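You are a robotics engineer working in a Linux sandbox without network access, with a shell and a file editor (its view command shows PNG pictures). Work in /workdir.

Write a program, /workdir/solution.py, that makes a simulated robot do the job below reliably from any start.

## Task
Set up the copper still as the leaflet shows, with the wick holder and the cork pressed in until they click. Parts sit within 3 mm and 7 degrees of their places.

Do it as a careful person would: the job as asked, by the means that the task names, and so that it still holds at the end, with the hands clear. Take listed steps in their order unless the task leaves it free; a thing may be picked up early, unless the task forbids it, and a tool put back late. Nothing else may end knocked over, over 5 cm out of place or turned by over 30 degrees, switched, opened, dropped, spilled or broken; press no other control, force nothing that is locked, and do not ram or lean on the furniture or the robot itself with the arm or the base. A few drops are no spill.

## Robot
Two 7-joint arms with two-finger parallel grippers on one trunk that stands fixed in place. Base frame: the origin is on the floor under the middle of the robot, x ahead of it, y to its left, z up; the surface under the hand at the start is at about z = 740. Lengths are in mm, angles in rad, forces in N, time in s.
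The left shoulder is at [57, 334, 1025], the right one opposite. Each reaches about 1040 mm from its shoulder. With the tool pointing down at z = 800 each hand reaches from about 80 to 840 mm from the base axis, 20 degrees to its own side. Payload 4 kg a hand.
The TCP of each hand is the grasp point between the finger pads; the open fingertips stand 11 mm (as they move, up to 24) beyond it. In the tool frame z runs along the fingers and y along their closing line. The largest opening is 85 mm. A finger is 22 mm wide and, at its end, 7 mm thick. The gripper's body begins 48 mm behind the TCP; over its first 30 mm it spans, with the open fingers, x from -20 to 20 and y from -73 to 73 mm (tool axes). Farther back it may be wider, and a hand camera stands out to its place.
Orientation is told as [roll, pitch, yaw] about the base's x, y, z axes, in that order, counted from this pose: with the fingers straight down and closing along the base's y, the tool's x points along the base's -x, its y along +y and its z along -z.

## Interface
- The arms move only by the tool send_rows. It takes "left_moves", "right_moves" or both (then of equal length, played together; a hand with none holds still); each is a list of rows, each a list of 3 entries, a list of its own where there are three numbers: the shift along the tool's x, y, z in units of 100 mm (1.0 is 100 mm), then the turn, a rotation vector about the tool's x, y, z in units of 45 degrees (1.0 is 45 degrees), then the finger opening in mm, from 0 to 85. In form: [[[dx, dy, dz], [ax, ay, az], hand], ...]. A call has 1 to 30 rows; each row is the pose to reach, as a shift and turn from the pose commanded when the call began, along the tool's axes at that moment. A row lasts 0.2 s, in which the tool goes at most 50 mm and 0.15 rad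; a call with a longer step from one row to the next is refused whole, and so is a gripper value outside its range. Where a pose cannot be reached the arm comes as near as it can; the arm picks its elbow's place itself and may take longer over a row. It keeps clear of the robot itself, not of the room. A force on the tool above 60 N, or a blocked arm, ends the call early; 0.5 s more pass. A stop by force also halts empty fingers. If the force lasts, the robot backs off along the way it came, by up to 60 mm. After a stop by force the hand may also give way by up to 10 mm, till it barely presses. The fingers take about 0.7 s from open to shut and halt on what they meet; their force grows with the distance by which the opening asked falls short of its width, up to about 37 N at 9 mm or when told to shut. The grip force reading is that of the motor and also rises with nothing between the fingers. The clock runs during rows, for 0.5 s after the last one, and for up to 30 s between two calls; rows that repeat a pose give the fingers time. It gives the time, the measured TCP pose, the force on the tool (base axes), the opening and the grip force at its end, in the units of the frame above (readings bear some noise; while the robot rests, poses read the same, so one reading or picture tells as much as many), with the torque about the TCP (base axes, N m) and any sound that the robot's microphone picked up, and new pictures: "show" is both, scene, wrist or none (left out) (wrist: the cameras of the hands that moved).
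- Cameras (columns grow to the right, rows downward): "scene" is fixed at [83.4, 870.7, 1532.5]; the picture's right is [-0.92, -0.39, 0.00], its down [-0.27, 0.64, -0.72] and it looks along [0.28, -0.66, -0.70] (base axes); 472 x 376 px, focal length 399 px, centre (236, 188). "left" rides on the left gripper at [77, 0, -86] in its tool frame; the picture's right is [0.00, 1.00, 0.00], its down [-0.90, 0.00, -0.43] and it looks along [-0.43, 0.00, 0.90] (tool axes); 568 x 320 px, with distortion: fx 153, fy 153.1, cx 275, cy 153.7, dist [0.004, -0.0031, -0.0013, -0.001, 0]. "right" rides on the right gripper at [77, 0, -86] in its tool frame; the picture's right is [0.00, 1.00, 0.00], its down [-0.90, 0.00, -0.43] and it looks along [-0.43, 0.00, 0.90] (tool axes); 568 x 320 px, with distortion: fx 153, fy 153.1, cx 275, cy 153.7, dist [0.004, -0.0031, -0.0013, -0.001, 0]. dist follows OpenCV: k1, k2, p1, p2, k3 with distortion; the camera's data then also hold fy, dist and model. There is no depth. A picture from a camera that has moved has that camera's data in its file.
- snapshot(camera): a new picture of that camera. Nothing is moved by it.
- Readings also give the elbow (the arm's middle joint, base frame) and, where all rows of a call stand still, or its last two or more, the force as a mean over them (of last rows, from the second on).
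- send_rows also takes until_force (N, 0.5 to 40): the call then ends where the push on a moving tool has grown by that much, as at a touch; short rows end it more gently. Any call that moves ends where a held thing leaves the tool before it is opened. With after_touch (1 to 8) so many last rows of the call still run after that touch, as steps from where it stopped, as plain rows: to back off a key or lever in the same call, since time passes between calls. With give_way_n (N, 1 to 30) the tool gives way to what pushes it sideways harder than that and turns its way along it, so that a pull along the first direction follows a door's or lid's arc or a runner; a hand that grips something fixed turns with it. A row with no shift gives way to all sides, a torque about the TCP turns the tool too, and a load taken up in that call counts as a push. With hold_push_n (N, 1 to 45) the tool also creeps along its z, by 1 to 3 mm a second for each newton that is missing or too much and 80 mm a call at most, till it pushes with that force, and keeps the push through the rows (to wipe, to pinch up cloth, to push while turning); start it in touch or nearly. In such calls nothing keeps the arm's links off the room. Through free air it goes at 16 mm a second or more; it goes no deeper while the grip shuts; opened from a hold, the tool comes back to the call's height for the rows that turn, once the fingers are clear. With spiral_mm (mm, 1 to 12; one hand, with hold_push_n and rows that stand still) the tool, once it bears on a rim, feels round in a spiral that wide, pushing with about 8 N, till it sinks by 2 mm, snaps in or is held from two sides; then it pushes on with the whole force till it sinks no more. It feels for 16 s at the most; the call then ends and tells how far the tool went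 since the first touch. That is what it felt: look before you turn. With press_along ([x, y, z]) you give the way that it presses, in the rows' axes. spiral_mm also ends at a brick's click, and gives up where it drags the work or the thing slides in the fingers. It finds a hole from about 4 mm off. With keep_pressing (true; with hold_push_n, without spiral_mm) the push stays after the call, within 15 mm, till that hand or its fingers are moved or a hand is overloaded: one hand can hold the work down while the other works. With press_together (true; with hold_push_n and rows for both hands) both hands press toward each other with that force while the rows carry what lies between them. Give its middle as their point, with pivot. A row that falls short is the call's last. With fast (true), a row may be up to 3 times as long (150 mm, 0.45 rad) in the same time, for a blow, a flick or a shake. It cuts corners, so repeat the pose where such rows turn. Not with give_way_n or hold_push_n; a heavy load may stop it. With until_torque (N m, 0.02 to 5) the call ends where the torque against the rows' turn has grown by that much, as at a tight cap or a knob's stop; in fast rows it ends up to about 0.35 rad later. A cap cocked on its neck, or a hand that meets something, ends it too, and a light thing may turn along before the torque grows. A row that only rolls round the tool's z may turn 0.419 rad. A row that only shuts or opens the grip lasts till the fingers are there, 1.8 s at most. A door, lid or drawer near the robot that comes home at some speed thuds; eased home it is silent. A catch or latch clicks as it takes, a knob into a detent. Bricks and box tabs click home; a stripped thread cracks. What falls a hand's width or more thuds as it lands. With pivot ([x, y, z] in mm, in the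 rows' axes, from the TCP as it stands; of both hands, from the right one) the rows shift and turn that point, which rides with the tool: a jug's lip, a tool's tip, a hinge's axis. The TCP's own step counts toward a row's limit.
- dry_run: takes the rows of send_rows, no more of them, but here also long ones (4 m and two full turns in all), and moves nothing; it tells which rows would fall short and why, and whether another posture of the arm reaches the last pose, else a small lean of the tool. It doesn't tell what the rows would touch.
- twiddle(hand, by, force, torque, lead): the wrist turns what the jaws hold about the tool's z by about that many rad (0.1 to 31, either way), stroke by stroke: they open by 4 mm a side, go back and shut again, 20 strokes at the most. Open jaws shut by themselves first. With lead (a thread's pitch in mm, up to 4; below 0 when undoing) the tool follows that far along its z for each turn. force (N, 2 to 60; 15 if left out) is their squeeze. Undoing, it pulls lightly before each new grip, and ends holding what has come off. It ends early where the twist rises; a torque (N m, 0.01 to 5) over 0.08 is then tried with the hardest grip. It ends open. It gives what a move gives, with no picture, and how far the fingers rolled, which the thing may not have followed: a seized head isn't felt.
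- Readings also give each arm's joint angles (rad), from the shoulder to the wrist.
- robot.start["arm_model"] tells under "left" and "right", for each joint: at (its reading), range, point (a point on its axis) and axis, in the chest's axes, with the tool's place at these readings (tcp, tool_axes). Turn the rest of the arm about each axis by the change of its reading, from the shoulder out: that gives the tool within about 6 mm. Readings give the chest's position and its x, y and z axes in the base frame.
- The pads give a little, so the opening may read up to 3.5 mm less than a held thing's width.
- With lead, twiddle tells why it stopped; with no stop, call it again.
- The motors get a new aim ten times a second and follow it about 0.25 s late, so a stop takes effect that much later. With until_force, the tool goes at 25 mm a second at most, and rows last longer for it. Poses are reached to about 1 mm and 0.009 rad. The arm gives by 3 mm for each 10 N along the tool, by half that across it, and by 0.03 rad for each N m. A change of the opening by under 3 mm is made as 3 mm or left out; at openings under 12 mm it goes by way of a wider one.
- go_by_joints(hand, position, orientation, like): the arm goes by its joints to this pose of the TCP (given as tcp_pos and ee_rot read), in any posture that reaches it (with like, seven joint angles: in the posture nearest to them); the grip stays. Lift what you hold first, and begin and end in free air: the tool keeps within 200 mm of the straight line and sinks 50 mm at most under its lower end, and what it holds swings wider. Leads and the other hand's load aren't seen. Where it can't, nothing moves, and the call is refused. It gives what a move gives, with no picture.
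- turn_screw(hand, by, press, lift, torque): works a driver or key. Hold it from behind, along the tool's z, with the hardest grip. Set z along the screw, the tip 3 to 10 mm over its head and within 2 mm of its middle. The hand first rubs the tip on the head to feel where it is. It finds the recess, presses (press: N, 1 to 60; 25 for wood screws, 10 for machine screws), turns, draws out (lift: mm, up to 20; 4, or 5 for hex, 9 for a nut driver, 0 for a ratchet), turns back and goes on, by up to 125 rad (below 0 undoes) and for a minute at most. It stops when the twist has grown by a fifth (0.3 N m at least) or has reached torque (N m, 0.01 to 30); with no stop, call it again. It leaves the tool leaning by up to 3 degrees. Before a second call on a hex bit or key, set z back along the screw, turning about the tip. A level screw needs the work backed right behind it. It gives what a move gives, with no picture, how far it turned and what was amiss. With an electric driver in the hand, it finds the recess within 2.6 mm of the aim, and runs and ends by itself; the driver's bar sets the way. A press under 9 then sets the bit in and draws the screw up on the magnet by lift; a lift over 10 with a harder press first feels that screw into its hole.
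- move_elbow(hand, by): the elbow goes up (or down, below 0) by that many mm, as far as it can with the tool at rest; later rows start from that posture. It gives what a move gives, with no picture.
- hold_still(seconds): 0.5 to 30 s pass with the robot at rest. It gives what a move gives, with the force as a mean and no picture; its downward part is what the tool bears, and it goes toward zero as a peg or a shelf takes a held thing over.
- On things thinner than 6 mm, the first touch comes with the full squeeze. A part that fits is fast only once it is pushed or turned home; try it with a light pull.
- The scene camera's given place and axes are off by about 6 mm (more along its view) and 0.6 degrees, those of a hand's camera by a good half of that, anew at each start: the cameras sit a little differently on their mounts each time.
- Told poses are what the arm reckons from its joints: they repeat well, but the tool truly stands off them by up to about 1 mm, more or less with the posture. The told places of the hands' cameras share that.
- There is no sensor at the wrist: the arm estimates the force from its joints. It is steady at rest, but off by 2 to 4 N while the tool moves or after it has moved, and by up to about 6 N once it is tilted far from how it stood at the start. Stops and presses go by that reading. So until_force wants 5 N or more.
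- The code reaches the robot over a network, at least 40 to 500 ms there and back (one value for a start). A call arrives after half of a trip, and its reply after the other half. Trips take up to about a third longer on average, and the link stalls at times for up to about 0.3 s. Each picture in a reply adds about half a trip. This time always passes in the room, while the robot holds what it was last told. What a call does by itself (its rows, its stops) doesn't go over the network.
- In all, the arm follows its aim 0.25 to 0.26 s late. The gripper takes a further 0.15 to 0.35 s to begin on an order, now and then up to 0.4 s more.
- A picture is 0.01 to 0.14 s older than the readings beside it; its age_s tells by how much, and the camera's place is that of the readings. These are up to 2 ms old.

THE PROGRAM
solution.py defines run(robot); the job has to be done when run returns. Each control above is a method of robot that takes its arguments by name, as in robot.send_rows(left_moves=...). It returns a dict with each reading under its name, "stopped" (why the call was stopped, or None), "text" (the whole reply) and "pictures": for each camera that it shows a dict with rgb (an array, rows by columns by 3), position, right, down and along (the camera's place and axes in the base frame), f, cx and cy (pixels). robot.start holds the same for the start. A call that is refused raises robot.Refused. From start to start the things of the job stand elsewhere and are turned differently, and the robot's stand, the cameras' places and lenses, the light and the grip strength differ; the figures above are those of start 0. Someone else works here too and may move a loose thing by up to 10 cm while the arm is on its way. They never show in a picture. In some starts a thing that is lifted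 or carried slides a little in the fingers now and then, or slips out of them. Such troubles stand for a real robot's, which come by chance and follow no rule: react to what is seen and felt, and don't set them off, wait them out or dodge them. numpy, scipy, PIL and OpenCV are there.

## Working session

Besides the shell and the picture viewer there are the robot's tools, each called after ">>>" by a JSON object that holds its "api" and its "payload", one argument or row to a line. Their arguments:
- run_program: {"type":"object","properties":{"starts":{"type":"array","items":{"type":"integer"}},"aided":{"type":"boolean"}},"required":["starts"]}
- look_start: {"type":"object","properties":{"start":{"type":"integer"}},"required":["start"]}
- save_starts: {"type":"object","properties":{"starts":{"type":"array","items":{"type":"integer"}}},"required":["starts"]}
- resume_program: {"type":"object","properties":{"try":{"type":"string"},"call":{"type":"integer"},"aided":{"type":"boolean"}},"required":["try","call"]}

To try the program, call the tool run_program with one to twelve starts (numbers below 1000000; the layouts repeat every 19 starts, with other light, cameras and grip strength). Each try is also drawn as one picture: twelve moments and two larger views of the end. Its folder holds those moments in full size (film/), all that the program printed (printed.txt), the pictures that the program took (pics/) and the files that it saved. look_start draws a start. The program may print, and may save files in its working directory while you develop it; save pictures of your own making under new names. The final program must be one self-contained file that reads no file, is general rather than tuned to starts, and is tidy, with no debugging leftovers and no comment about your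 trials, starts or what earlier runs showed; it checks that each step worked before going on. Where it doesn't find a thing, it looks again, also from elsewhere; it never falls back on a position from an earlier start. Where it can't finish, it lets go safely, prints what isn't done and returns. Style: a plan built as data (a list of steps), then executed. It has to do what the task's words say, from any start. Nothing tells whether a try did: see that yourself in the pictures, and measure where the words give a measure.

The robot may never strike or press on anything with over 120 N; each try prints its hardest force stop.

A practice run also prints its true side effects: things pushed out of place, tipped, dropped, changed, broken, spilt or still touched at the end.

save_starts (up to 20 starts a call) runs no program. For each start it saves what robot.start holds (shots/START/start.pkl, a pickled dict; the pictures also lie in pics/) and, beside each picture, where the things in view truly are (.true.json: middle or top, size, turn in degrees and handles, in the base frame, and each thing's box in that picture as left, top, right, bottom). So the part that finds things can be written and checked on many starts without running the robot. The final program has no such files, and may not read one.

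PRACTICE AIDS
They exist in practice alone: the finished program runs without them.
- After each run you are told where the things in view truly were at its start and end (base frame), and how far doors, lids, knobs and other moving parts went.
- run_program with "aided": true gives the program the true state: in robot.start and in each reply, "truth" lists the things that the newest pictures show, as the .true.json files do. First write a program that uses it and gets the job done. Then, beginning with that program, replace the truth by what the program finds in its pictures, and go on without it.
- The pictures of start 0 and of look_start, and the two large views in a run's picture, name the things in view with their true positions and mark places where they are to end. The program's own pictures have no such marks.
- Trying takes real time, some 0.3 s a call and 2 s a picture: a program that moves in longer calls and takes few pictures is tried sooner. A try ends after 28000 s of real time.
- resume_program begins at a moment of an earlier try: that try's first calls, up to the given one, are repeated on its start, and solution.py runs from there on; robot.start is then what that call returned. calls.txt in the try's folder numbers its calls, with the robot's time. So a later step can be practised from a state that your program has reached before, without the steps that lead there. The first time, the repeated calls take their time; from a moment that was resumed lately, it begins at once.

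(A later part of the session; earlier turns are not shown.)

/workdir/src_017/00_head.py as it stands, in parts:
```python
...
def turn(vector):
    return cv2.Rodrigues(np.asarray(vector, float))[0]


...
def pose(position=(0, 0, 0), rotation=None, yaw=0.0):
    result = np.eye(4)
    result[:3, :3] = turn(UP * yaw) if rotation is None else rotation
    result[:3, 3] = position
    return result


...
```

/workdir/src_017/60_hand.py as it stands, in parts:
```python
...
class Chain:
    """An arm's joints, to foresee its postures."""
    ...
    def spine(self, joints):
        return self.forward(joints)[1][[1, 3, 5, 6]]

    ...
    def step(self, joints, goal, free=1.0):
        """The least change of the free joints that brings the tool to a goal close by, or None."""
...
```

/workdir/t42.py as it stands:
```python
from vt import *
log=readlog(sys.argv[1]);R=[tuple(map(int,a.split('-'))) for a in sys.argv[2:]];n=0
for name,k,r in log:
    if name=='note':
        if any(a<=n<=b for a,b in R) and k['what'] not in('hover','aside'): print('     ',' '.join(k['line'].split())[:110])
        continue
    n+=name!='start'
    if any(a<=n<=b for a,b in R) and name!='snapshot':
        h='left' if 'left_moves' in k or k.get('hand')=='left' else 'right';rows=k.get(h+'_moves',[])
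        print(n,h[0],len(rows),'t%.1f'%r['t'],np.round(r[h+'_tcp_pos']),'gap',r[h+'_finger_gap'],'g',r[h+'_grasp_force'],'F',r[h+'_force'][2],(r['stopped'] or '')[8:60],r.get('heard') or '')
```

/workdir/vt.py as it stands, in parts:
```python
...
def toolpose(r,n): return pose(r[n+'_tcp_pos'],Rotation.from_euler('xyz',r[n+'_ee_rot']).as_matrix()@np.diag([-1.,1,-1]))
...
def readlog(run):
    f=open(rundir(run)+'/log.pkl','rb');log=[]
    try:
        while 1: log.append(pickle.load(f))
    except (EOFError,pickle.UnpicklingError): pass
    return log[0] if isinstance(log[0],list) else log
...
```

View /workdir/v/a.png

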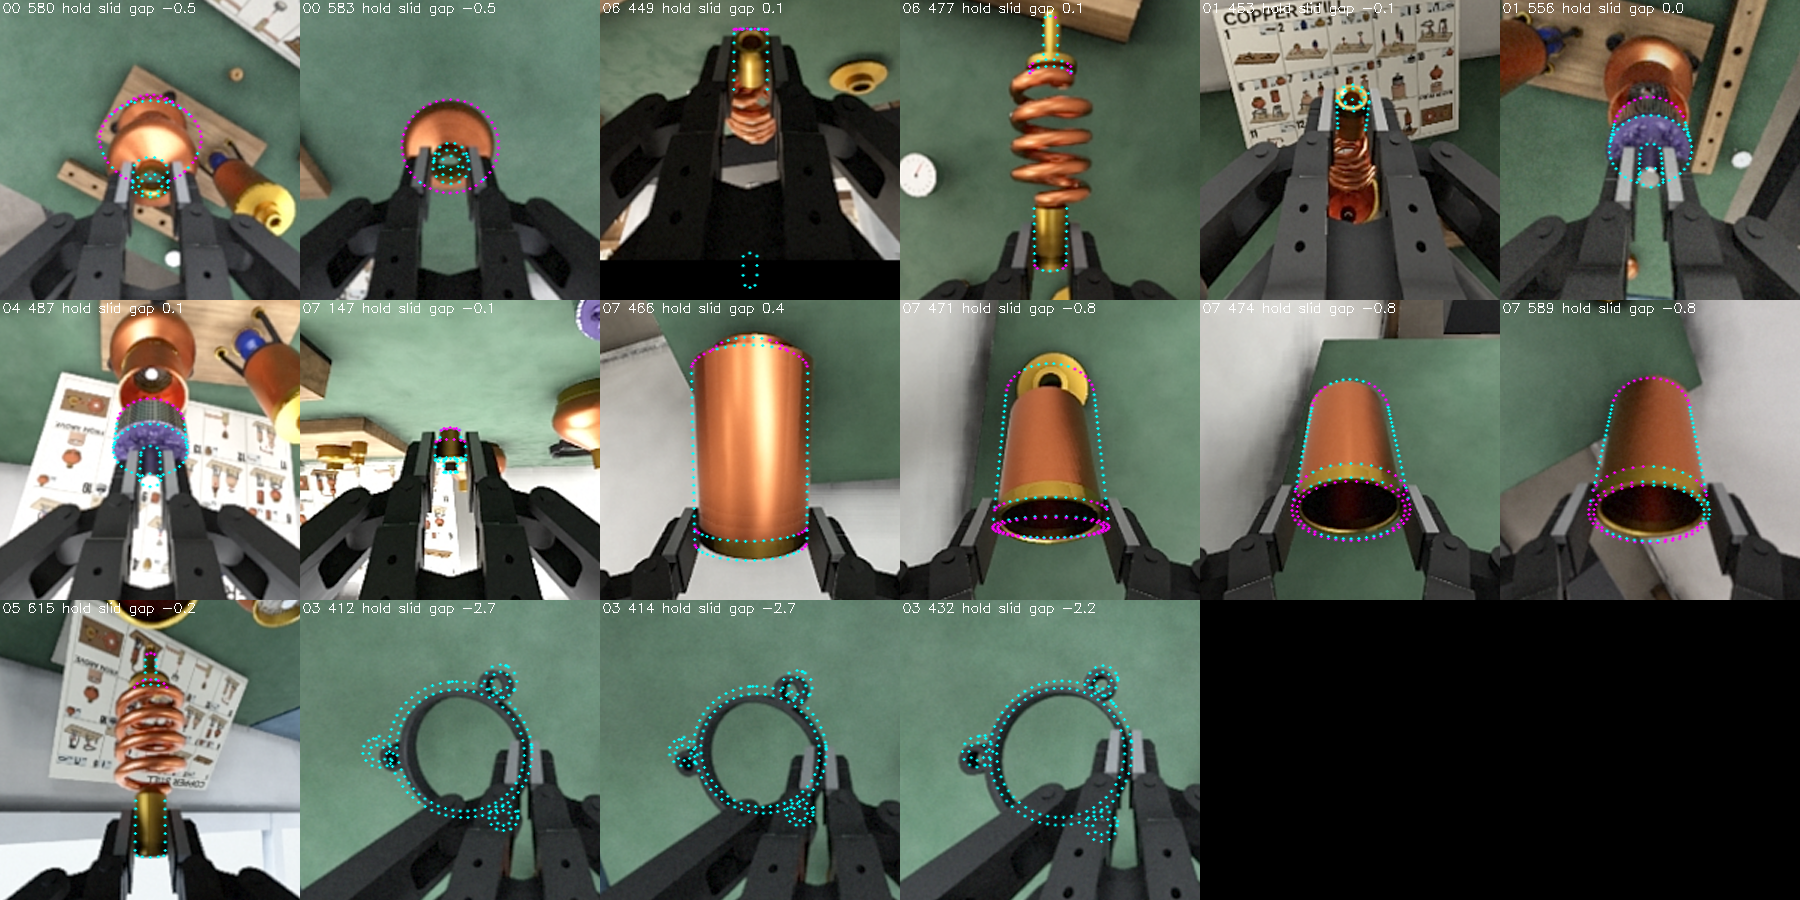

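```bash
cd /workdir; python3 t42.py 017_start203 362-436 | cut -c1-150
```

```text
      362 sight board 0.79 [-0.3 0.0 -0.3] 0.0
      362 inspect 0.63 moved [ 0.6 0.4 -0.4] off [ 0.9 0.4 -0.4] tilt 0.6
      362 STEP trivet
363 l 6 t771.2 [590. 136. 827.] gap 29.7 g 0.1 F -0.1  
      364 sight board 0.76 [-0.2 -0.0 0.2] -0.1
365 l 15 t775.5 [728. 533. 798.] gap 29.7 g 0.0 F -1.1  
367 l 1 t776.6 [769. 519. 792.] gap 29.7 g 0.1 F 0.3  
      368 sight trivet 0.52 [ 0.9 -0.6 0.0] 1.6
      368 plan left [2.1 0.4 0.1] tilts [14.0 14.0] w 6.2 21.2 21.2
369 l 2 t779.5 [784. 475. 794.] gap 21.6 g 0.0 F -0.3  
371 l 5 t781.3 [784. 475. 769.] gap 21.6 g 0.1 F 0.1  
372 l 1 t782.6 [784. 475. 770.] gap 5.5 g 39.4 F -0.3  
      372 grip [ 1.0 -0.5 0.5] [ 0.9 0.2 -0.9] gap -0.7 [ 2.4 -0.3 -0.3]
      372 gripped
373 l 5 t784.2 [783. 475. 830.] gap 3.5 g 36.9 F -3.7  
      374 hold gap -2.7
375 l 15 t788.4 [681. 126. 903.] gap 3.5 g 37.1 F -1.6  
      376 hold gap -2.7
377 l 10 t791.4 [681. 126. 858.] gap 3.5 g 37.0 F -0.1  
378 l 16 t794.3 [682. 125. 851.] gap 4.0 g 36.7 F -0.4 in row 11 (left hand): the force on the tool changed 
      378 insert err [ 0.7 -0.7] left 8.5 [ 1.7 -0.5 -0.4] [ 16.0 3.0 -16.0] True
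379 l 10 t796.9 [683. 125. 849.] gap 4.0 g 37.1 F 6.0  
      379 push [ 1.9 -0.9 6.7] [ 0.6 -0.6 6.0] 3 []
380 l 24 t802.3 [683. 124. 846.] gap 4.0 g 36.8 F 5.7  
      380 wiggle [ 1.9 -1.8 3.4] [ 0.0 -1.0 5.7] 5 []
      380 TROUBLE the trivet does not go in
381 l 5 t803.9 [682. 126. 900.] gap 3.5 g 37.5 F -3.7  
382 l 0 t804.8 [683. 124. 905.] gap 3.5 g 36.7 F -3.6  
      382 TROUBLE put back
383 l 15 t808.7 [784. 475. 830.] gap 3.5 g 37.2 F -2.6  
      384 hold gap -2.7
385 l 12 t812.1 [785. 475. 776.] gap 3.5 g 37.3 F 4.3  
386 l 7 t814.1 [784. 475. 772.] gap 3.5 g 37.2 F 2.7 in row 7 (left hand): the force on the tool changed  
      386 insert err [0.9 0.6] left 2.3 [ 1.6 -0.4 2.7] [ 5.0 20.0 2.0] True
387 l 1 t815.3 [784. 475. 772.] gap 20.9 g 0.0 F 1.0  
388 l 2 t816.3 [784. 475. 798.] gap 20.9 g 0.1 F -1.9  
389 l 0 t817.2 [784. 474. 797.] gap 20.9 g 0.0 F -1.9  
390 l 14 t820.9 [589. 137. 827.] gap 20.9 g 0.0 F -0.5  
      391 sight board 0.75 [ 0.0 1.5 -0.0] 0.7
392 l 15 t825.1 [739. 540. 798.] gap 20.9 g 0.1 F 1.2  
394 l 1 t827.0 [780. 529. 792.] gap 20.9 g 0.0 F -1.1  
      395 sight trivet 0.45 [-0.1 0.9 0.0] 7.7
      395 plan left [2.1 0.4 0.1] tilts [14.0 14.0] w 6.2 21.2 21.2
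396 l 2 t830.4 [789. 474. 793.] gap 20.9 g 0.1 F -0.3  
398 l 5 t832.9 [788. 474. 770.] gap 20.9 g 0.1 F -1.8  
399 l 1 t834.5 [788. 474. 771.] gap 5.5 g 39.6 F -0.7  
      399 grip [ 0.2 0.4 -0.7] [ 0.2 -0.1 -1.4] gap -0.7 [ 1.1 0.0 -0.7]
      399 gripped
400 l 5 t836.1 [789. 474. 831.] gap 4.0 g 37.3 F -3.5  
      401 hold gap -2.2
402 l 18 t840.9 [679. 128. 903.] gap 4.0 g 37.1 F -2.6  
      403 hold gap -2.2
404 l 10 t843.9 [679. 127. 860.] gap 3.5 g 36.9 F 3.0  
405 l 16 t846.0 [680. 127. 858.] gap 3.5 g 37.4 F 0.8 in row 8 (left hand): the force on the tool changed  
      405 insert err [ 0.1 -0.5] left 15.2 [-0.1 -0.3 0.8] [ 7.0 0.0 -11.0] True
406 l 10 t848.7 [680. 127. 858.] gap 3.5 g 36.9 F 5.8  
      406 push [ 0.7 -0.4 15.0] [-0.7 -0.2 5.8] 3 []
407 l 24 t854.1 [681. 127. 857.] gap 4.0 g 37.6 F 6.1  
      407 wiggle [ 1.3 -1.1 14.0] [ 0.9 -0.6 6.1] 5 []
408 l 10 t863.3 [679. 130. 846.] gap 3.5 g 36.5 F -0.2 in row 10 (left hand): it sank and bears again, or i 
      408 spiral [-0.8 1.9 3.6] [ 2.0 1.8 -0.2] 9 ['the left tool went since the first touch: [-2.0, 3.0, -10.4]', '
      408 TROUBLE the trivet does not go in
409 l 5 t865.0 [679. 129. 906.] gap 3.5 g 37.3 F -3.8  
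410 l 0 t865.8 [679. 129. 906.] gap 3.5 g 36.7 F -3.7  
      410 TROUBLE put back
411 l 15 t869.8 [788. 475. 830.] gap 3.5 g 36.8 F -3.1  
      412 slip 0.42 [ 0.1 0.0 -14.0] 0.0
      412 hold slid gap -2.7
413 l 1 t871.8 [788. 475. 844.] gap 3.5 g 37.4 F -1.9  
      414 slip 0.05 [ 0.1 -0.0 -11.0] 0.0
      414 hold slid gap -2.7
415 l 1 t872.9 [788. 474. 854.] gap 3.5 g 36.8 F -3.3  
      416 hold gap -2.7
417 l 12 t876.2 [788. 475. 798.] gap 3.5 g 37.2 F -1.3  
418 l 7 t878.3 [788. 475. 790.] gap 3.5 g 37.0 F -1.4  
      418 insert err [ 0.2 -0.5] left -5.7 [ 0.5 1.3 -1.4] [-21.0 3.0 -2.0] False
419 l 1 t879.5 [788. 475. 790.] gap 20.9 g 0.2 F -0.7  
420 l 1 t881.1 [788. 475. 801.] gap 20.9 g 0.0 F -1.8  
421 l 14 t885.0 [589. 138. 827.] gap 20.9 g 0.0 F -1.0  
      422 sight board 0.76 [-2.2 1.9 0.2] 1.2
423 l 15 t889.1 [736. 533. 799.] gap 20.9 g 0.1 F -0.1  
425 l 1 t890.3 [778. 526. 792.] gap 20.9 g 0.1 F -1.2  
      426 sight trivet 0.46 [-5.0 -0.1 0.0] 8.9
      426 plan left [2.7 1.1 0.3] tilts [29.0 29.0] w 6.2 21.2 21.2
427 l 4 t893.6 [786. 474. 796.] gap 20.9 g 0.1 F -0.3  
429 l 5 t895.5 [787. 474. 771.] gap 20.9 g 0.0 F 0.3  
430 l 1 t896.7 [787. 474. 771.] gap 4.4 g 37.7 F 0.1  
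      430 grip [ 0.9 -0.3 -0.9] [ 1.0 -0.2 -0.7] gap -1.8 [ 1.1 -0.1 0.1]
      430 gripped
431 l 6 t898.5 [786. 473. 851.] gap 4.0 g 37.5 F -3.2  
      432 slip 0.04 [ 0.0 0.0 -11.0] 0.0
      432 hold slid gap -2.2
433 l 18 t903.4 [675. 128. 936.] gap 4.0 g 37.6 F -3.1  
      434 hold gap -2.2
435 l 14 t907.1 [674. 129. 870.] gap 4.0 g 37.5 F -1.7  
436 l 16 t910.8 [674. 129. 857.] gap 4.0 g 37.1 F 0.0 in row 15 (left hand): the force on the tool changed 
      436 insert err [ 0.4 -0.0] left 2.8 [0.5 1.8 0.0] [-11.0 3.0 -16.0] True
```

```bash
cd /workdir; python3 t42.py 017_start205 284-293 314-322 342-354| cut -c1-150;  python3 t42.py 017_start207 284-291 314-319 | cut -c1-150; grep -h -A12 "STEP trivet" runs/01[4567]*/notes.txt | grep -E "insert|grip " | cut -c1-110 | tail -42
```

```text
284 l 5 t505.5 [661. 382. 825.] gap 33.6 g 0.0 F 1.4  
      285 sight trivet 0.5 [ 0.8 -0.4 0.0] 0.5
      285 plan left [1.7 0.3 0.0] tilts [0.0 0.0] w 6.2 21.2 21.2
286 l 4 t509.6 [711. 395. 792.] gap 21.6 g 0.0 F 0.5  
288 l 5 t512.4 [711. 395. 768.] gap 21.6 g 0.0 F 0.2  
289 l 1 t513.9 [711. 395. 768.] gap 5.2 g 36.8 F 0.5  
      289 grip [0.0 0.0 0.1] [-0.2 0.0 0.0] gap -1.0 [ 0.3 -0.4 0.5]
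      289 gripped
290 l 3 t515.1 [711. 395. 798.] gap 5.2 g 37.9 F -3.2  
      291 hold gap -1.0
292 l 14 t517.3 [694. 342. 876.] gap 0.0 g 31.2 F 0.0 in row 6 (left hand): the held thing left the tool;  thud
      292 TROUBLE the trivet slipped out of the fingers
293 l 1 t518.1 [694. 342. 887.] gap 0.0 g 31.0 F 0.2  
      314 sight trivet 0.51 [ 0.9 -0.9 0.0] 0.2
      314 plan left [1.7 0.3 0.0] tilts [0.0 0.0] w 6.2 21.2 21.2
315 l 2 t563.6 [716. 394. 793.] gap 20.8 g 0.1 F -0.4  
317 l 5 t565.6 [716. 394. 767.] gap 20.8 g 0.2 F 0.8  
318 l 1 t567.0 [716. 394. 768.] gap 5.2 g 37.4 F 0.7  
      318 grip [ 0.2 -0.1 0.4] [-0.0 -0.3 0.2] gap -1.0 [ 0.6 -0.5 0.7]
      318 gripped
319 l 3 t568.3 [716. 394. 798.] gap 5.2 g 37.3 F -1.9  
      320 hold gap -1.0
321 l 14 t570.1 [716. 394. 875.] gap 0.0 g 31.0 F -0.4 in row 4 (left hand): the held thing left the tool;  
      321 TROUBLE the trivet slipped out of the fingers
322 l 1 t571.0 [716. 394. 885.] gap 0.0 g 30.4 F -0.8  
343 l 2 t618.8 [687. 380. 796.] gap 0.0 g 31.7 F 0.0  
      344 sight trivet 0.51 [ 0.8 -0.6 0.0] 0.2
      344 plan left [1.7 0.3 0.0] tilts [0.0 0.0] w 6.2 21.2 21.2
345 l 1 t622.0 [721. 404. 793.] gap 20.8 g 0.0 F -0.4  
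347 l 5 t623.9 [721. 404. 768.] gap 20.8 g 0.0 F 0.5  
348 l 1 t625.3 [721. 404. 768.] gap 5.2 g 37.6 F 1.1  
      348 grip [-0.3 -0.5 -0.6] [-0.5 -0.6 -0.7] gap -1.0 [0.1 0.9 1.1]
      348 gripped
349 l 3 t626.6 [721. 404. 798.] gap 5.2 g 37.2 F -0.8  
      350 hold gap -1.0
351 l 15 t630.6 [605.  58. 877.] gap 5.2 g 37.7 F -1.4  
      352 hold gap -1.0
353 l 5 t632.8 [606.  59. 856.] gap 5.2 g 37.1 F -1.1  
354 l 16 t636.9 [606.  58. 841.] gap 5.2 g 37.3 F 0.9 in row 16 (left hand): the force on the tool changed 
      354 insert err [ 0.1 -0.4] left 0.1 [ 1.0 -1.4 0.9] [20.0 35.0 6.0] True
284 l 4 t507.9 [694. 385. 792.] gap 20.8 g 0.0 F -1.7  
286 l 5 t509.9 [694. 386. 767.] gap 20.8 g 0.1 F -0.2  
287 l 1 t511.2 [694. 386. 768.] gap 6.0 g 23.1 F -0.1  
      287 grip [-0.3 0.4 0.5] [-0.3 0.3 0.3] gap -0.2 [-1.5 -1.5 -0.1]
      287 gripped
288 l 3 t512.6 [694. 386. 797.] gap 6.0 g 23.4 F -2.5  
      289 hold gap -0.2
290 l 14 t514.4 [694. 386. 875.] gap 0.0 g 19.1 F -0.2 in row 4 (left hand): the held thing left the tool;  
      290 TROUBLE the trivet slipped out of the fingers
291 l 1 t515.4 [694. 386. 884.] gap 0.0 g 19.2 F -1.0  
314 l 4 t565.5 [696. 383. 793.] gap 20.8 g 0.1 F -1.0  
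316 l 5 t567.6 [696. 386. 768.] gap 20.8 g 0.1 F -0.7  
317 l 1 t569.1 [696. 386. 768.] gap 6.0 g 23.5 F -1.0  
      317 grip [-0.7 -0.2 -0.5] [-0.8 -0.3 -0.4] gap -0.2 [-2.3 -0.9 -1.0]
      317 gripped
318 l 3 t570.8 [696. 386. 799.] gap 0.0 g 19.5 F -2.3 in row 3 (left hand): the held thing left the tool;  
      318 TROUBLE the trivet slipped out of the fingers
319 l 5 t571.5 [697. 386. 812.] gap 0.0 g 19.1 F -0.6 in row 1 (left hand): the held thing left the tool;  
      319 TROUBLE the left arm was stopped: stopped in row 1 (left hand): the held thing left the tool; the commande
272 grip [-0.1 -0.1 -0.1] [-0.2 -0.1  0.0] gap -0.7 [-0.1 -2.0 -0.1]
278 insert err [ 0.8 -0.8] left 0.3 [ 0.5 -2.2  3.5] [12.0 -2.0  5.0] False
274 grip [0.1 0.2 0.5] [0.1 0.2 0.2] gap -0.6 [1.1 0.4 1.1]
280 insert err [ 0.2 -0.1] left 0.1 [0.2 1.3 3.3] [-45.0   8.0  -8.0] True
255 grip [-0.2  0.0 -0.2] [-0.3 -0.0 -0.4] gap -0.6 [-1.6 -0.7  1.3]
261 insert err [ 0.5 -0.6] left 5.8 [-1.0 -0.4  1.2] [ 15.0 -16.0  -4.0] True
287 grip [-0.1 -0.2  0.5] [ 0.1 -0.0 -0.4] gap -0.9 [-2.0 -0.3  0.9]
293 insert err [-0.1 -0.0] left 0.0 [ 1.2 -0.5  1.9] [14.0 41.0  4.0] True
256 grip [-0.2 -0.1  0.4] [-0.2  0.1  0.5] gap -0.2 [-0.7  0.6  0.9]
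262 insert err [0.0 0.0] left -0.0 [-1.5 -0.7  1.6] [15.0 -1.0 -4.0] True
253 grip [ 0.2 -0.5 -0.3] [ 0.4 -0.4 -0.1] gap -2.6 [ 0.0  0.0 -1.2]
259 insert err [1.1 0.1] left -0.4 [-0.1 -1.3  5.7] [ 40.0 -30.0 -10.0] False
257 grip [-0.1  0.2  0.3] [-0.3  0.2  0.5] gap -0.3 [-0.4  1.1  0.8]
263 insert err [0.4 0.1] left -0.2 [ 0.0 -0.5  0.9] [ 10.0 -15.0 -12.0] True
304 grip [ 0.4 -0.9 -0.1] [ 0.6 -0.1 -0.3] gap -0.3 [-0.1  3.2  0.1]
310 insert err [-0.4 -0.1] left -0.2 [-1.4 -0.1 -0.8] [  9.0 -13.0  -9.0] True
325 grip [ 0.5  0.2 -0.6] [ 0.4  0.2 -0.6] gap -0.9 [-0.2  0.5  1.1]
331 insert err [0.3 0.0] left 0.1 [0.1 0.0 2.4] [29.0  2.0 11.0] True
370 grip [ 0.3  0.1 -0.3] [ 0.3 -0.0 -0.2] gap -0.2 [ 0.4  2.2 -0.6]
376 insert err [0.2 0.1] left 0.1 [-0.3  1.9  1.3] [-27.0   7.0   4.0] True
389 grip [-0.4 -0.5  0.3] [-0.6 -0.4  0.3] gap -0.1 [-0.5  1.6  2.6]
395 insert err [ 0.2 -0.1] left -0.2 [-0.4  0.9  1.7] [ 2.0 -8.0  8.0] True
461 grip [0.5 0.3 0.2] [0.6 0.2 0.0] gap -0.7 [-0.5  1.6  0.3]
467 insert err [-0.1 -1.2] left -1.5 [0.1 0.5 0.3] [-15.0 -16.0 -10.0] True
280 grip [ 0.0  0.1 -0.6] [-0.7 -0.7 -0.4] gap -0.7 [-1.1 -0.5  0.2]
286 insert err [0.5 0.4] left -0.6 [0.0 0.1 0.5] [ -8.0 -16.0  -9.0] True
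302 grip [0.3 0.2 0.1] [-0.3  0.1  0.1] gap -1.0 [ 0.4  0.2 -0.2]
308 insert err [ 0.0 -0.0] left 0.0 [-0.2  0.5 -0.3] [ 20.0 -14.0   2.0] True
321 grip [-0.3 -0.3  0.5] [ 0.1 -0.2  0.4] gap -0.1 [ 0.7 -1.3  2.8]
327 insert err [-0.6 -0.0] left 0.1 [ 0.8 -1.3  0.5] [15.0 29.0  7.0] True
329 grip [-0.8  0.0  0.1] [-0.6 -0.0  0.5] gap -0.1 [-0.3 -0.4  0.5]
335 insert err [-0.1 -0.1] left -0.2 [-0.1 -0.6  2.5] [ 2.0 -9.0  8.0] True
310 grip [-0.3 -0.1  0.5] [0.1 0.1 0.2] gap -0.5 [-0.4 -1.0  1.6]
316 insert err [ 0.2 -0.8] left 0.3 [-2.9 -0.2  1.3] [-25.0 -11.0   8.0] True
372 grip [ 1.0 -0.5  0.5] [ 0.9  0.2 -0.9] gap -0.7 [ 2.4 -0.3 -0.3]
378 insert err [ 0.7 -0.7] left 8.5 [ 1.7 -0.5 -0.4] [ 16.0   3.0 -16.0] True
288 grip [0.7 0.1 0.6] [ 0.7 -0.1  0.3] gap -1.1 [-1.5 -0.5  0.7]
294 insert err [ 0.4 -0.2] left 0.7 [-1.7 -2.2  1.0] [ 40.0 -11.0 -16.0] True
289 grip [0.0 0.0 0.1] [-0.2  0.0  0.0] gap -1.0 [ 0.3 -0.4  0.5]
288 grip [-0.1  0.4  0.0] [ 0.1 -0.1 -0.3] gap -0.2 [-0.7 -0.8  0.8]
294 insert err [0.9 0.0] left -0.2 [-1.3  0.1  1.2] [-10.0 -21.0  -3.0] True
287 grip [-0.3  0.4  0.5] [-0.3  0.3  0.3] gap -0.2 [-1.5 -1.5 -0.1]
```

```bash
cd /workdir; python3 t42.py 017_start207 455-478 520-562 | grep -v -E "sight board|parent" | cut -c1-150
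```

```text
455 r 0 t836.2 [ 375. -458.  830.] gap 0.0 g 18.4 F 1.9  
457 r 3 t837.9 [ 379. -455.  806.] gap 0.0 g 18.5 F 1.5  
      458 sight can 0.67 [-1.6 -0.2 0.0] 0.2
      458 plan relay90 right [1.3 0.9 1.6] tilts [26.0 38.0] w 58.4 73.4 73.4
459 r 23 t845.1 [ 426. -481.  931.] gap 73.2 g 0.0 F 2.0  
460 r 12 t848.2 [ 296. -561.  844.] gap 73.2 g 0.0 F 2.6  
461 r 0 t850.6 [ 296. -560.  844.] gap 73.2 g 0.0 F 3.1  
463 r 12 t854.0 [ 296. -561.  784.] gap 73.2 g 0.0 F 2.1  
464 r 1 t855.8 [ 296. -561.  784.] gap 58.8 g 24.4 F 2.3  
      464 grip [-0.0 -0.2 0.3] [-0.1 -0.1 0.1] gap 0.4 [ 1.8 -0.2 2.3]
      464 gripped
465 r 4 t857.4 [ 296. -560.  830.] gap 58.8 g 23.6 F 0.4  
      466 slip 0.5 [62.0 0.0 27.4] -48.0
      466 hold slid gap 0.4
      466 TROUBLE the can has swung in the fingers
467 r 4 t859.7 [ 296. -560.  875.] gap 58.0 g 22.0 F 1.4  
      467 TROUBLE put back
468 r 23 t865.2 [ 437. -329.  866.] gap 58.0 g 21.8 F 1.3  
469 r 15 t868.9 [ 465. -543.  834.] gap 57.6 g 21.6 F 7.5  
470 r 0 t870.9 [ 464. -543.  832.] gap 57.6 g 21.5 F 3.7  
      471 slip 0.49 [39.0 0.0 9.6] -28.0
      471 hold slid gap -0.8
      471 TROUBLE the can has swung in the fingers
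472 r 2 t872.7 [ 464. -542.  852.] gap 57.6 g 21.3 F -0.3  
      472 TROUBLE put back
473 r 4 t874.3 [ 494. -543.  831.] gap 57.6 g 21.9 F 0.0  
      474 slip 0.27 [28.3 0.0 4.9] -20.0
      474 hold slid gap -0.8
      474 TROUBLE the can has swung in the fingers
475 r 1 t876.0 [ 494. -543.  840.] gap 57.6 g 21.6 F -0.4  
      475 TROUBLE put back
476 r 1 t877.7 [ 491. -542.  844.] gap 57.6 g 21.7 F 0.3  
      477 hold gap -0.8
478 r 9 t881.0 [ 492. -541.  803.] gap 57.6 g 21.9 F 2.8  
520 l 0 t982.5 [ 348. -514.  850.] gap 73.6 g 0.0 F 1.2  
522 l 1 t984.6 [ 354. -478.  835.] gap 73.6 g 0.1 F 2.5  
      523 sight can 0.16 [4.8 2.1 0.0] 0.0
      523 TROUBLE the can got out of place
524 l 3 t987.8 [ 354. -478.  866.] gap 73.6 g 0.0 F -0.3  
525 l 20 t992.7 [ 344.  400. 1070.] gap 73.6 g 0.1 F 0.4  
526 l 0 t996.3 [ 650.  477. 1444.] gap 73.6 g 0.0 F 1.5  
527 r 0 t999.8 [ 344. -290. 1070.] gap 73.2 g 0.1 F 2.4  
528 r 23 t1005.2 [ 342. -466.  918.] gap 73.2 g 0.1 F 3.4  
529 r 3 t1006.5 [ 341. -489.  898.] gap 73.2 g 0.0 F 3.0  
531 r 2 t1008.0 [ 392. -426.  898.] gap 73.2 g 0.0 F 3.0  
533 r 9 t1010.8 [ 290. -523.  883.] gap 73.2 g 0.1 F 1.8  
534 r 0 t1012.1 [ 290. -522.  883.] gap 73.2 g 0.0 F 1.6  
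536 r 9 t1015.0 [ 369. -508.  930.] gap 73.2 g 0.1 F 2.2  
      537 seek lid 0.81 [ 368.7 -569.6 749.8] 0.0
538 r 23 t1028.4 [ 395. -447.  882.] gap 73.2 g 0.0 F 2.2  
539 r 6 t1030.3 [ 369. -543.  889.] gap 73.2 g 0.1 F 1.3  
541 r 23 t1036.0 [ 440. -339.  869.] gap 73.2 g 0.1 F 3.0  
542 r 11 t1038.9 [ 457. -482.  864.] gap 73.2 g 0.1 F 1.7  
544 r 23 t1044.7 [ 400. -476.  902.] gap 73.2 g 0.1 F 1.4  
545 r 5 t1046.3 [ 384. -556.  917.] gap 73.2 g 0.0 F 1.1  
      546 examine lid 0.77 [ 369.1 -569.2 749.8] moved [0.4 0.4 0.0] tilt [0.0 0.0 0.0]
      546 seek can 0.56 [ 261.6 -516.7 769.3] 90.0
547 r 4 t1050.4 [ 250. -526.  890.] gap 73.2 g 0.2 F 3.0  
549 r 23 t1056.1 [ 410. -358.  870.] gap 73.2 g 0.1 F 2.4  
550 r 7 t1058.2 [ 366. -460.  868.] gap 73.2 g 0.0 F 3.0  
552 r 23 t1063.9 [ 295. -519.  865.] gap 73.2 g 0.1 F 2.4  
      553 leaning 0.56 0.52
      553 examine can 0.56 [ 262.0 -516.8 769.3] moved [ 0.3 -0.1 0.0] tilt [90.0 90.0 0.0]
554 r 9 t1073.1 [ 253. -528.  890.] gap 73.2 g 0.2 F 0.3  
556 r 23 t1078.9 [ 420. -345.  862.] gap 73.2 g 0.1 F 2.1  
557 r 11 t1081.8 [ 369. -510.  827.] gap 73.2 g 0.1 F 0.7  
558 r 0 t1084.2 [ 369. -510.  828.] gap 73.2 g 0.1 F 0.9  
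560 r 23 t1090.4 [ 298. -242.  976.] gap 73.2 g 0.0 F 2.0  
561 r 7 t1093.1 [ 271. -407.  909.] gap 73.2 g 0.1 F 1.8 in row 6 (right hand): the arm was blocked (upper ar 
      561 TROUBLE the right arm was stopped: stopped in row 6 (right hand): the arm was blocked (upper arm on someth
562 r 1 t1094.0 [ 271. -406.  919.] gap 73.2 g 0.1 F 0.7  
```

View /workdir/runs/017_start207/film.png

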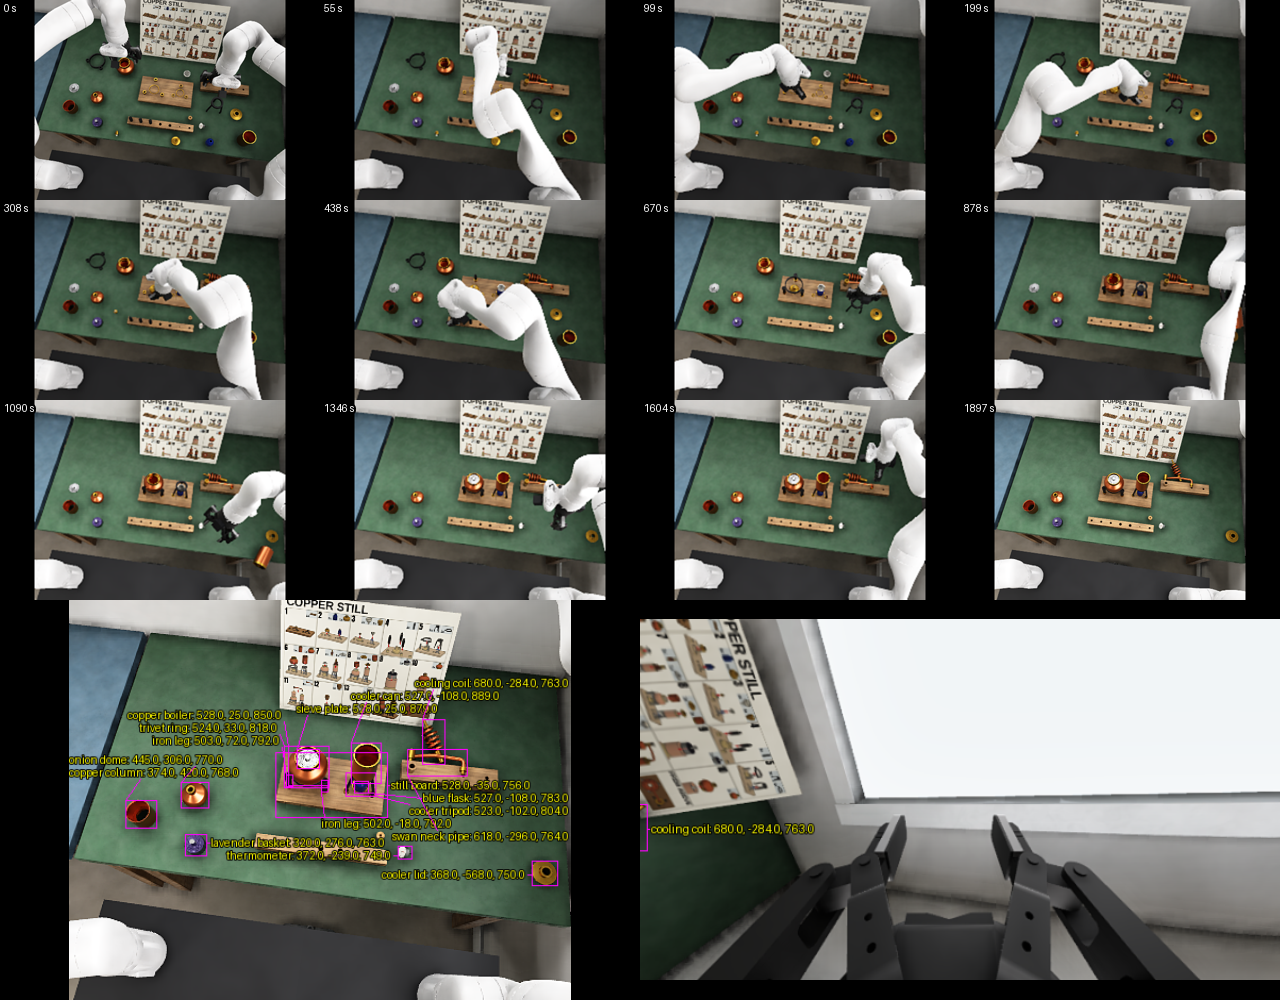

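```bash
cd /workdir; cat t20.py | head -40; cat fake.py; python3 - <<'E'
from vt import *
for run,ns in(('017_start207',range(556,566)),('017_start201',range(630,643))):
  log=readlog(run);n=0
  for name,k,r in log:
    if name=='note':
        if n in ns: print('   ',k['line'][:120]); 
        st=k['state']
        continue
    n+=name!='start'
    if n in ns and name!='snapshot': print(n,name,len(k.get('right_moves',[])),np.round(r['right_tcp_pos']),r['right_joint angles'],r['right_elbow'],r['stopped'] is not None)
  print(st['table'].min(0),st['table'].max(0))
E
```

```text
from fake import *
from sv import RUNS
def setup(k):
    f=Fake(k);c=Crew(f);P=pickle.load(open(rundir(RUNS[k])+'/parts.pkl','rb'));fx,tb,ps=pickle.load(open(rundir(RUNS[k])+'/room2.pkl','rb'))
    c.know_table(tb);r=c.room;r.floor=TABLE+15
    for n,p in P.items():
        if n=='leaflet': r.add(Thing(n,LEAFLET,p,8))
        elif n=='board': r.add(Thing(n,BOARD,p))
        elif n in RACKS:
            r.add(Thing(n,RACKS[n][0],p))
            for m,at in RACKS[n][1].items(): r.add(Thing(m,KINDS[m].shape,p@pose(at)))
        else: r.add(Thing(n,KINDS[n].shape,p))
    return f,c
if __name__=='__main__':
  t=time.time();
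  for k in map(int,sys.argv[1:]):
    f,c=setup(k);out=[];T=time.time()
    for st in PLAN:
        th=c.room.things[st.part];goal=c.room.things['board'].pose@pose(st.seat);t=time.time()
        A,B=Site(c.room,th,th.pose),Site(c.room,th,shifted(goal,UP*3.5*st.clicks),st.depth+25);tr=plan_transfer(c.hands,A,B,12)
        D=lambda tr:f'{tr.hand.name[0]} {tr.hold.cost:.1f}+{tr.start.cost:.1f}+{tr.end.cost:.1f} '+'/'.join('%.0f'%np.degrees(np.arccos(min(1,-(x.place@tr.hold.tool)[2,2]))) for x in(tr.start,tr.end))
        if not tr or tr.cost>3.6 or time.time()-t>2:
            o=f'{st.part[:5]} '+(D(tr) if tr else 'NONE')
            if not tr or tr.start.cost>1.5:
                re=plan_relay(c.hands,th,A,B,tr.cost+1.5 if tr else 18);o+=' RELAY '+(D(re)+f' w{re.hold.width:.0f} ={re.total:.1f}' if re else 'NONE')
            out.append(o+f' {time.time()-t:.0f}s')
        th.put(goal)
    print(k,f'{time.time()-T:.0f}s','; '.join(out),flush=True)
from vt import *
class Fake:
    class Refused(Exception): pass
    def __init__(f,k):
        s=f.start=pickle.load(open(f'/workdir/shots/{k%19}/start.pkl','rb'));f.r=dict(s);f.n=0;f.t=0
        f.ch={n:Chain(s['arm_model'][n],np.array(s['chest position'])) for n in('left','right')};f.q={n:f.ch[n].rest.copy() for n in f.ch};f.aim={n:f.ch[n].tool for n in f.ch}
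    def set(f,n,P,g=None):
        f.aim[n]=P;f.r=dict(f.r);f.r.update({n+'_tcp_pos':P[:3,3].tolist(),n+'_ee_rot':Rotation.from_matrix(P[:3,:3]@tool_axes(0)).as_euler('xyz').tolist(),n+'_joint angles':f.q[n].tolist()})
        if g is not None: f.r[n+'_finger_gap']=g
    def send_rows(f,**k):
        f.n+=1
        for n in f.ch:
            if n+'_moves' not in k: continue
            A=L=f.aim[n];assert len(k[n+'_moves'])<=30;f.t+=.8+.2*len(k[n+'_moves'])
            for d,a,g in k[n+'_moves']:
                P=A@pose(np.array(d)*100,turn(np.array(a)*np.pi/4));q=f.ch[n].step(f.q[n],P)
                D=inverse(L)@P;assert np.linalg.norm(D[:3,3])<=50 and np.linalg.norm(turn_vector(D[:3,:3]))<=.15,D;L=P
                if f.ch[n].leeway(q)<0: print('LEEWAY',n,P[:3,3].round(),q)
                if q is not None: f.q[n]=q
            f.set(n,P,g if g or not hasattr(f,"width") else f.width)
        return dict(f.r)
    def go_by_joints(f,hand,position,orientation,like):
        f.n+=1;f.t+=2;f.q[hand]=np.array(like);f.set(hand,pose(position,Rotation.from_euler('xyz',orientation).as_matrix()@tool_axes(0)));return dict(f.r)
    def snapshot(f,camera): f.n+=1;f.t+=.5;return {'pictures':f.start['pictures'],'text':''}

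    def move_elbow(f,hand,by):
        f.n+=1;f.t+=2;f.elb=getattr(f,'elb',0)+1;q=f.ch[hand].posture(f.aim[hand])
        if q is not None: f.q[hand]=q
        f.set(hand,f.aim[hand]);return dict(f.r)
556 send_rows 23 [ 420. -345.  862.] [-0.016, 0.387, 0.173, 2.08, -0.291, 0.698, -1.353] [220.0, -338.1, 1414.2] False
557 send_rows 11 [ 369. -510.  827.] [0.003, 0.623, 0.654, 1.958, -0.323, 0.862, -2.26] [309.1, -336.0, 1364.0] False
558 go_by_joints 0 [ 369. -510.  828.] [-0.412, 0.555, 0.051, 1.941, 0.099, 0.826, -2.697] [261.0, -424.1, 1381.9] False
560 send_rows 23 [ 298. -242.  976.] [-1.002, 0.358, -1.34, 2.026, 0.072, 1.161, -1.196] [128.0, -455.1, 1421.0] False
561 send_rows 7 [ 271. -407.  909.] [-1.143, 0.656, -1.194, 2.033, 0.456, 1.311, -0.627] [156.0, -563.0, 1362.0] True
    561 TROUBLE the right arm was stopped: stopped in row 6 (right hand): the arm was blocked (upper arm on something outsid
562 send_rows 1 [ 271. -406.  919.] [-1.159, 0.634, -1.211, 2.021, 0.435, 1.335, -0.611] [149.0, -558.1, 1367.0] False
563 go_by_joints 0 [ 272. -407.  919.] [-1.136, 0.607, -1.161, 2.019, 0.412, 1.319, -0.571] [150.1, -547.2, 1374.1] False
564 go_by_joints 0 [ 272. -407.  919.] [-0.328, 0.318, 0.01, 2.044, 0.01, 1.204, 0.024] [181.8, -376.9, 1424.8] False
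565 send_rows 10 [ 272. -504.  895.] [-0.291, 0.319, -0.124, 2.217, 0.592, 0.956, 0.653] [183.8, -373.1, 1425.0] False
[ 246. -622.] [948. 572.]
630 send_rows 2 [ 312. -145.  799.] [0.991, 0.714, -0.017, 1.976, 0.489, 0.948, 0.372] [215.2, -102.1, 1343.0] False
    631 hover 0.78 [ 0.2  0.2 -0.1]
632 send_rows 6 [ 313. -145.  770.] [0.998, 0.784, -0.007, 1.981, 0.51, 0.878, 0.337] [225.0, -83.1, 1322.9] False
633 send_rows 1 [ 313. -145.  770.] [0.998, 0.784, -0.007, 1.981, 0.511, 0.876, 0.335] [225.0, -83.1, 1322.9] False
    633 grip [-0.0  0.1 -0.2] [-0.1  0.1 -0.0] gap -0.4 [-0.3  0.2 -1.2]
    633 gripped
634 send_rows 3 [ 312. -144.  805.] [0.986, 0.702, -0.026, 1.974, 0.489, 0.962, 0.377] [214.0, -107.0, 1346.0] False
    635 hold  gap -0.4
636 send_rows 23 [ 429. -168.  924.] [-0.23, 0.859, -0.274, 1.496, -0.522, 1.534, 2.466] [368.0, -408.2, 1301.0] False
637 send_rows 4 [ 433. -166.  819.] [-0.148, 1.03, -0.141, 1.501, -0.565, 1.403, 2.644] [414.9, -389.1, 1242.1] True
    637 TROUBLE the right arm was stopped: stopped in row 4 (right hand): the arm was blocked (upper arm on something outsid
638 send_rows 1 [ 433. -166.  829.] [-0.152, 1.011, -0.147, 1.503, -0.564, 1.417, 2.632] [411.0, -389.1, 1249.0] False
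639 go_by_joints 0 [ 433. -167.  829.] [-0.164, 1.012, -0.168, 1.504, -0.55, 1.407, 2.62] [411.0, -394.0, 1248.9] False
    639 TROUBLE put back 
640 send_rows 14 [ 313. -145.  805.] [1.457, 0.785, 0.67, 1.993, -0.023, 0.857, 0.927] [101.0, -32.0, 1319.0] False
641 move_elbow 0 [ 313. -145.  804.] [1.189, 0.707, 0.264, 1.986, 0.302, 0.89, 0.576] [167.9, -77.0, 1344.1] False
    642 hold  gap -0.4
    642 aside -0.5
[ 246. -472.] [960. 728.]
```

```bash
cd /workdir; cat > t76.py <<'E'
# elbow: emulation error and wall distance
from vt import *
E=[]
for d in sorted(glob.glob('runs/01[67]_*')):
  log=readlog(d[5:]);s=log[0][2];ch=Chain(s['arm_model']['right'],np.array(s['chest position']));last=s;n=0;wall=None
  for name,k,r in log:
    if name=='note':
        if k['state']: wall=k['state']['table'][:,1].min()
        continue
    n+=name!='start'
    if name=='send_rows' and 'right_moves' in k and wall and len(k['right_moves'])>3:
        q=np.array(last['right_joint angles']);A=toolpose(last,'right');m=1e9
        for dd,a,g in k['right_moves']:
            q2=ch.step(q,A@pose(np.array(dd)*100,turn(np.array(a)*np.pi/4)));q=q if q2 is None else q2;m=min(m,ch.spine(q)[1][1]-wall)
        e=ch.spine(q)[1];a=np.array(r['right_elbow']);e0=ch.spine(np.array(r['right_joint angles']))[1]
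        E.append((np.linalg.norm(e-e0),a[1]-wall))
        if a[1]-wall<92 or np.linalg.norm(e-e0)>45 and not r['stopped']: print(d[9:],n,len(k['right_moves']),'pred %.0f (min %.0f) act %.0f'%(e[1]-wall,m,a[1]-wall),'err %.0f'%np.linalg.norm(e-e0),a.round(),'q1,2,3',q[:3].round(2),r['right_joint angles'][:3],'BLOCK' if 'blocked' in str(r['stopped']) else '')
    if name!='snapshot': last=r
E=np.array(E);print(len(E),np.percentile(E[:,0],[50,90,99,100]))
E
python3 t76.py | cut -c1-150 | tail -60
```

```text
start100 624 7 pred 78 (min 78) act 77 err 2 [ 206. -545. 1356.] q1,2,3 [-0.95  0.67 -0.43] [-0.951, 0.672, -0.431] 
start106 495 21 pred 88 (min 88) act 86 err 2 [ 380. -386. 1292.] q1,2,3 [-0.15  0.89 -0.22] [-0.157, 0.887, -0.232] 
start106 505 20 pred 435 (min 204) act 471 err 72 [  41.   -1. 1287.] q1,2,3 [1.49 0.77 0.66] [1.655, 0.885, 1.03] 
start106 664 13 pred 124 (min 124) act 68 err 61 [ 318. -404. 1349.] q1,2,3 [-0.05  0.62 -0.33] [-0.255, 0.7, -0.623] 
start108 288 14 pred 87 (min 87) act 86 err 2 [ 406. -386. 1257.] q1,2,3 [-0.14  0.99 -0.18] [-0.145, 0.99, -0.185] 
start200 481 12 pred 114 (min 114) act 52 err 98 [ 287. -618. 1231.] q1,2,3 [-0.78  0.85 -0.99] [-0.876, 1.073, -1.361] 
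start201 512 8 pred 353 (min 172) act 386 err 58 [ 129.  -86. 1361.] q1,2,3 [1.09 0.61 0.18] [1.319, 0.639, 0.494] 
start201 623 23 pred 95 (min 95) act 91 err 5 [ 248. -381. 1398.] q1,2,3 [-0.21  0.49 -0.63] [-0.232, 0.49, -0.653] 
start201 636 23 pred 104 (min 104) act 64 err 40 [ 368. -408. 1301.] q1,2,3 [-0.1   0.84 -0.06] [-0.23, 0.859, -0.274] 
start201 637 4 pred 57 (min 57) act 83 err 33 [ 415. -389. 1242.] q1,2,3 [-0.22  1.08 -0.25] [-0.148, 1.03, -0.141] BLOCK
start201 664 23 pred 121 (min 121) act 66 err 55 [ 407. -406. 1250.] q1,2,3 [-0.05  0.99  0.04] [-0.199, 1.011, -0.223] 
start201 667 7 pred 65 (min 65) act 67 err 26 [ 419. -405. 1232.] q1,2,3 [-0.19  1.12 -0.22] [-0.192, 1.061, -0.223] BLOCK
start201 668 30 pred 66 (min 66) act 68 err 31 [ 420. -404. 1230.] q1,2,3 [-0.19  1.14 -0.22] [-0.188, 1.065, -0.223] BLOCK
start202 137 10 pred 86 (min 86) act 67 err 21 [ 248. -507. 1357.] q1,2,3 [-0.66  0.64 -0.74] [-0.724, 0.672, -0.834] 
start206 459 6 pred 93 (min 89) act 92 err 4 [ 338. -434. 1323.] q1,2,3 [-0.33  0.79 -0.9 ] [-0.332, 0.794, -0.918] 
start206 472 6 pred 89 (min 89) act 91 err 2 [ 271. -435. 1373.] q1,2,3 [-0.45  0.6  -0.29] [-0.438, 0.6, -0.29] 
start206 474 8 pred 73 (min 73) act 72 err 1 [ 300. -454. 1347.] q1,2,3 [-0.45  0.7  -0.31] [-0.457, 0.702, -0.318] 
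start206 476 4 pred 92 (min 76) act 90 err 2 [ 266. -436. 1376.] q1,2,3 [-0.44  0.59 -0.29] [-0.45, 0.588, -0.302] 
start207 134 13 pred 579 (min 284) act 595 err 72 [  68.  -27. 1317.] q1,2,3 [ 1.33  0.78 -0.03] [1.566, 0.799, 0.347] 
start207 138 10 pred 611 (min 581) act 620 err 204 [  49.   -2. 1288.] q1,2,3 [2.15 1.09 0.91] [1.62, 0.895, 0.019] 
start207 560 23 pred 268 (min 208) act 167 err 106 [ 128. -455. 1421.] q1,2,3 [-0.37  0.13 -0.47] [-1.002, 0.358, -1.34] 
start207 561 7 pred -10 (min -10) act 59 err 93 [ 156. -563. 1362.] q1,2,3 [-1.21  0.87 -1.16] [-1.143, 0.656, -1.194] BLOCK
start207 603 8 pred 192 (min 192) act 151 err 48 [ 136. -471. 1414.] q1,2,3 [-0.75  0.35 -0.18] [-1.037, 0.398, -0.55] 
2072 [  1.86   4.43  25.98 223.21]
```

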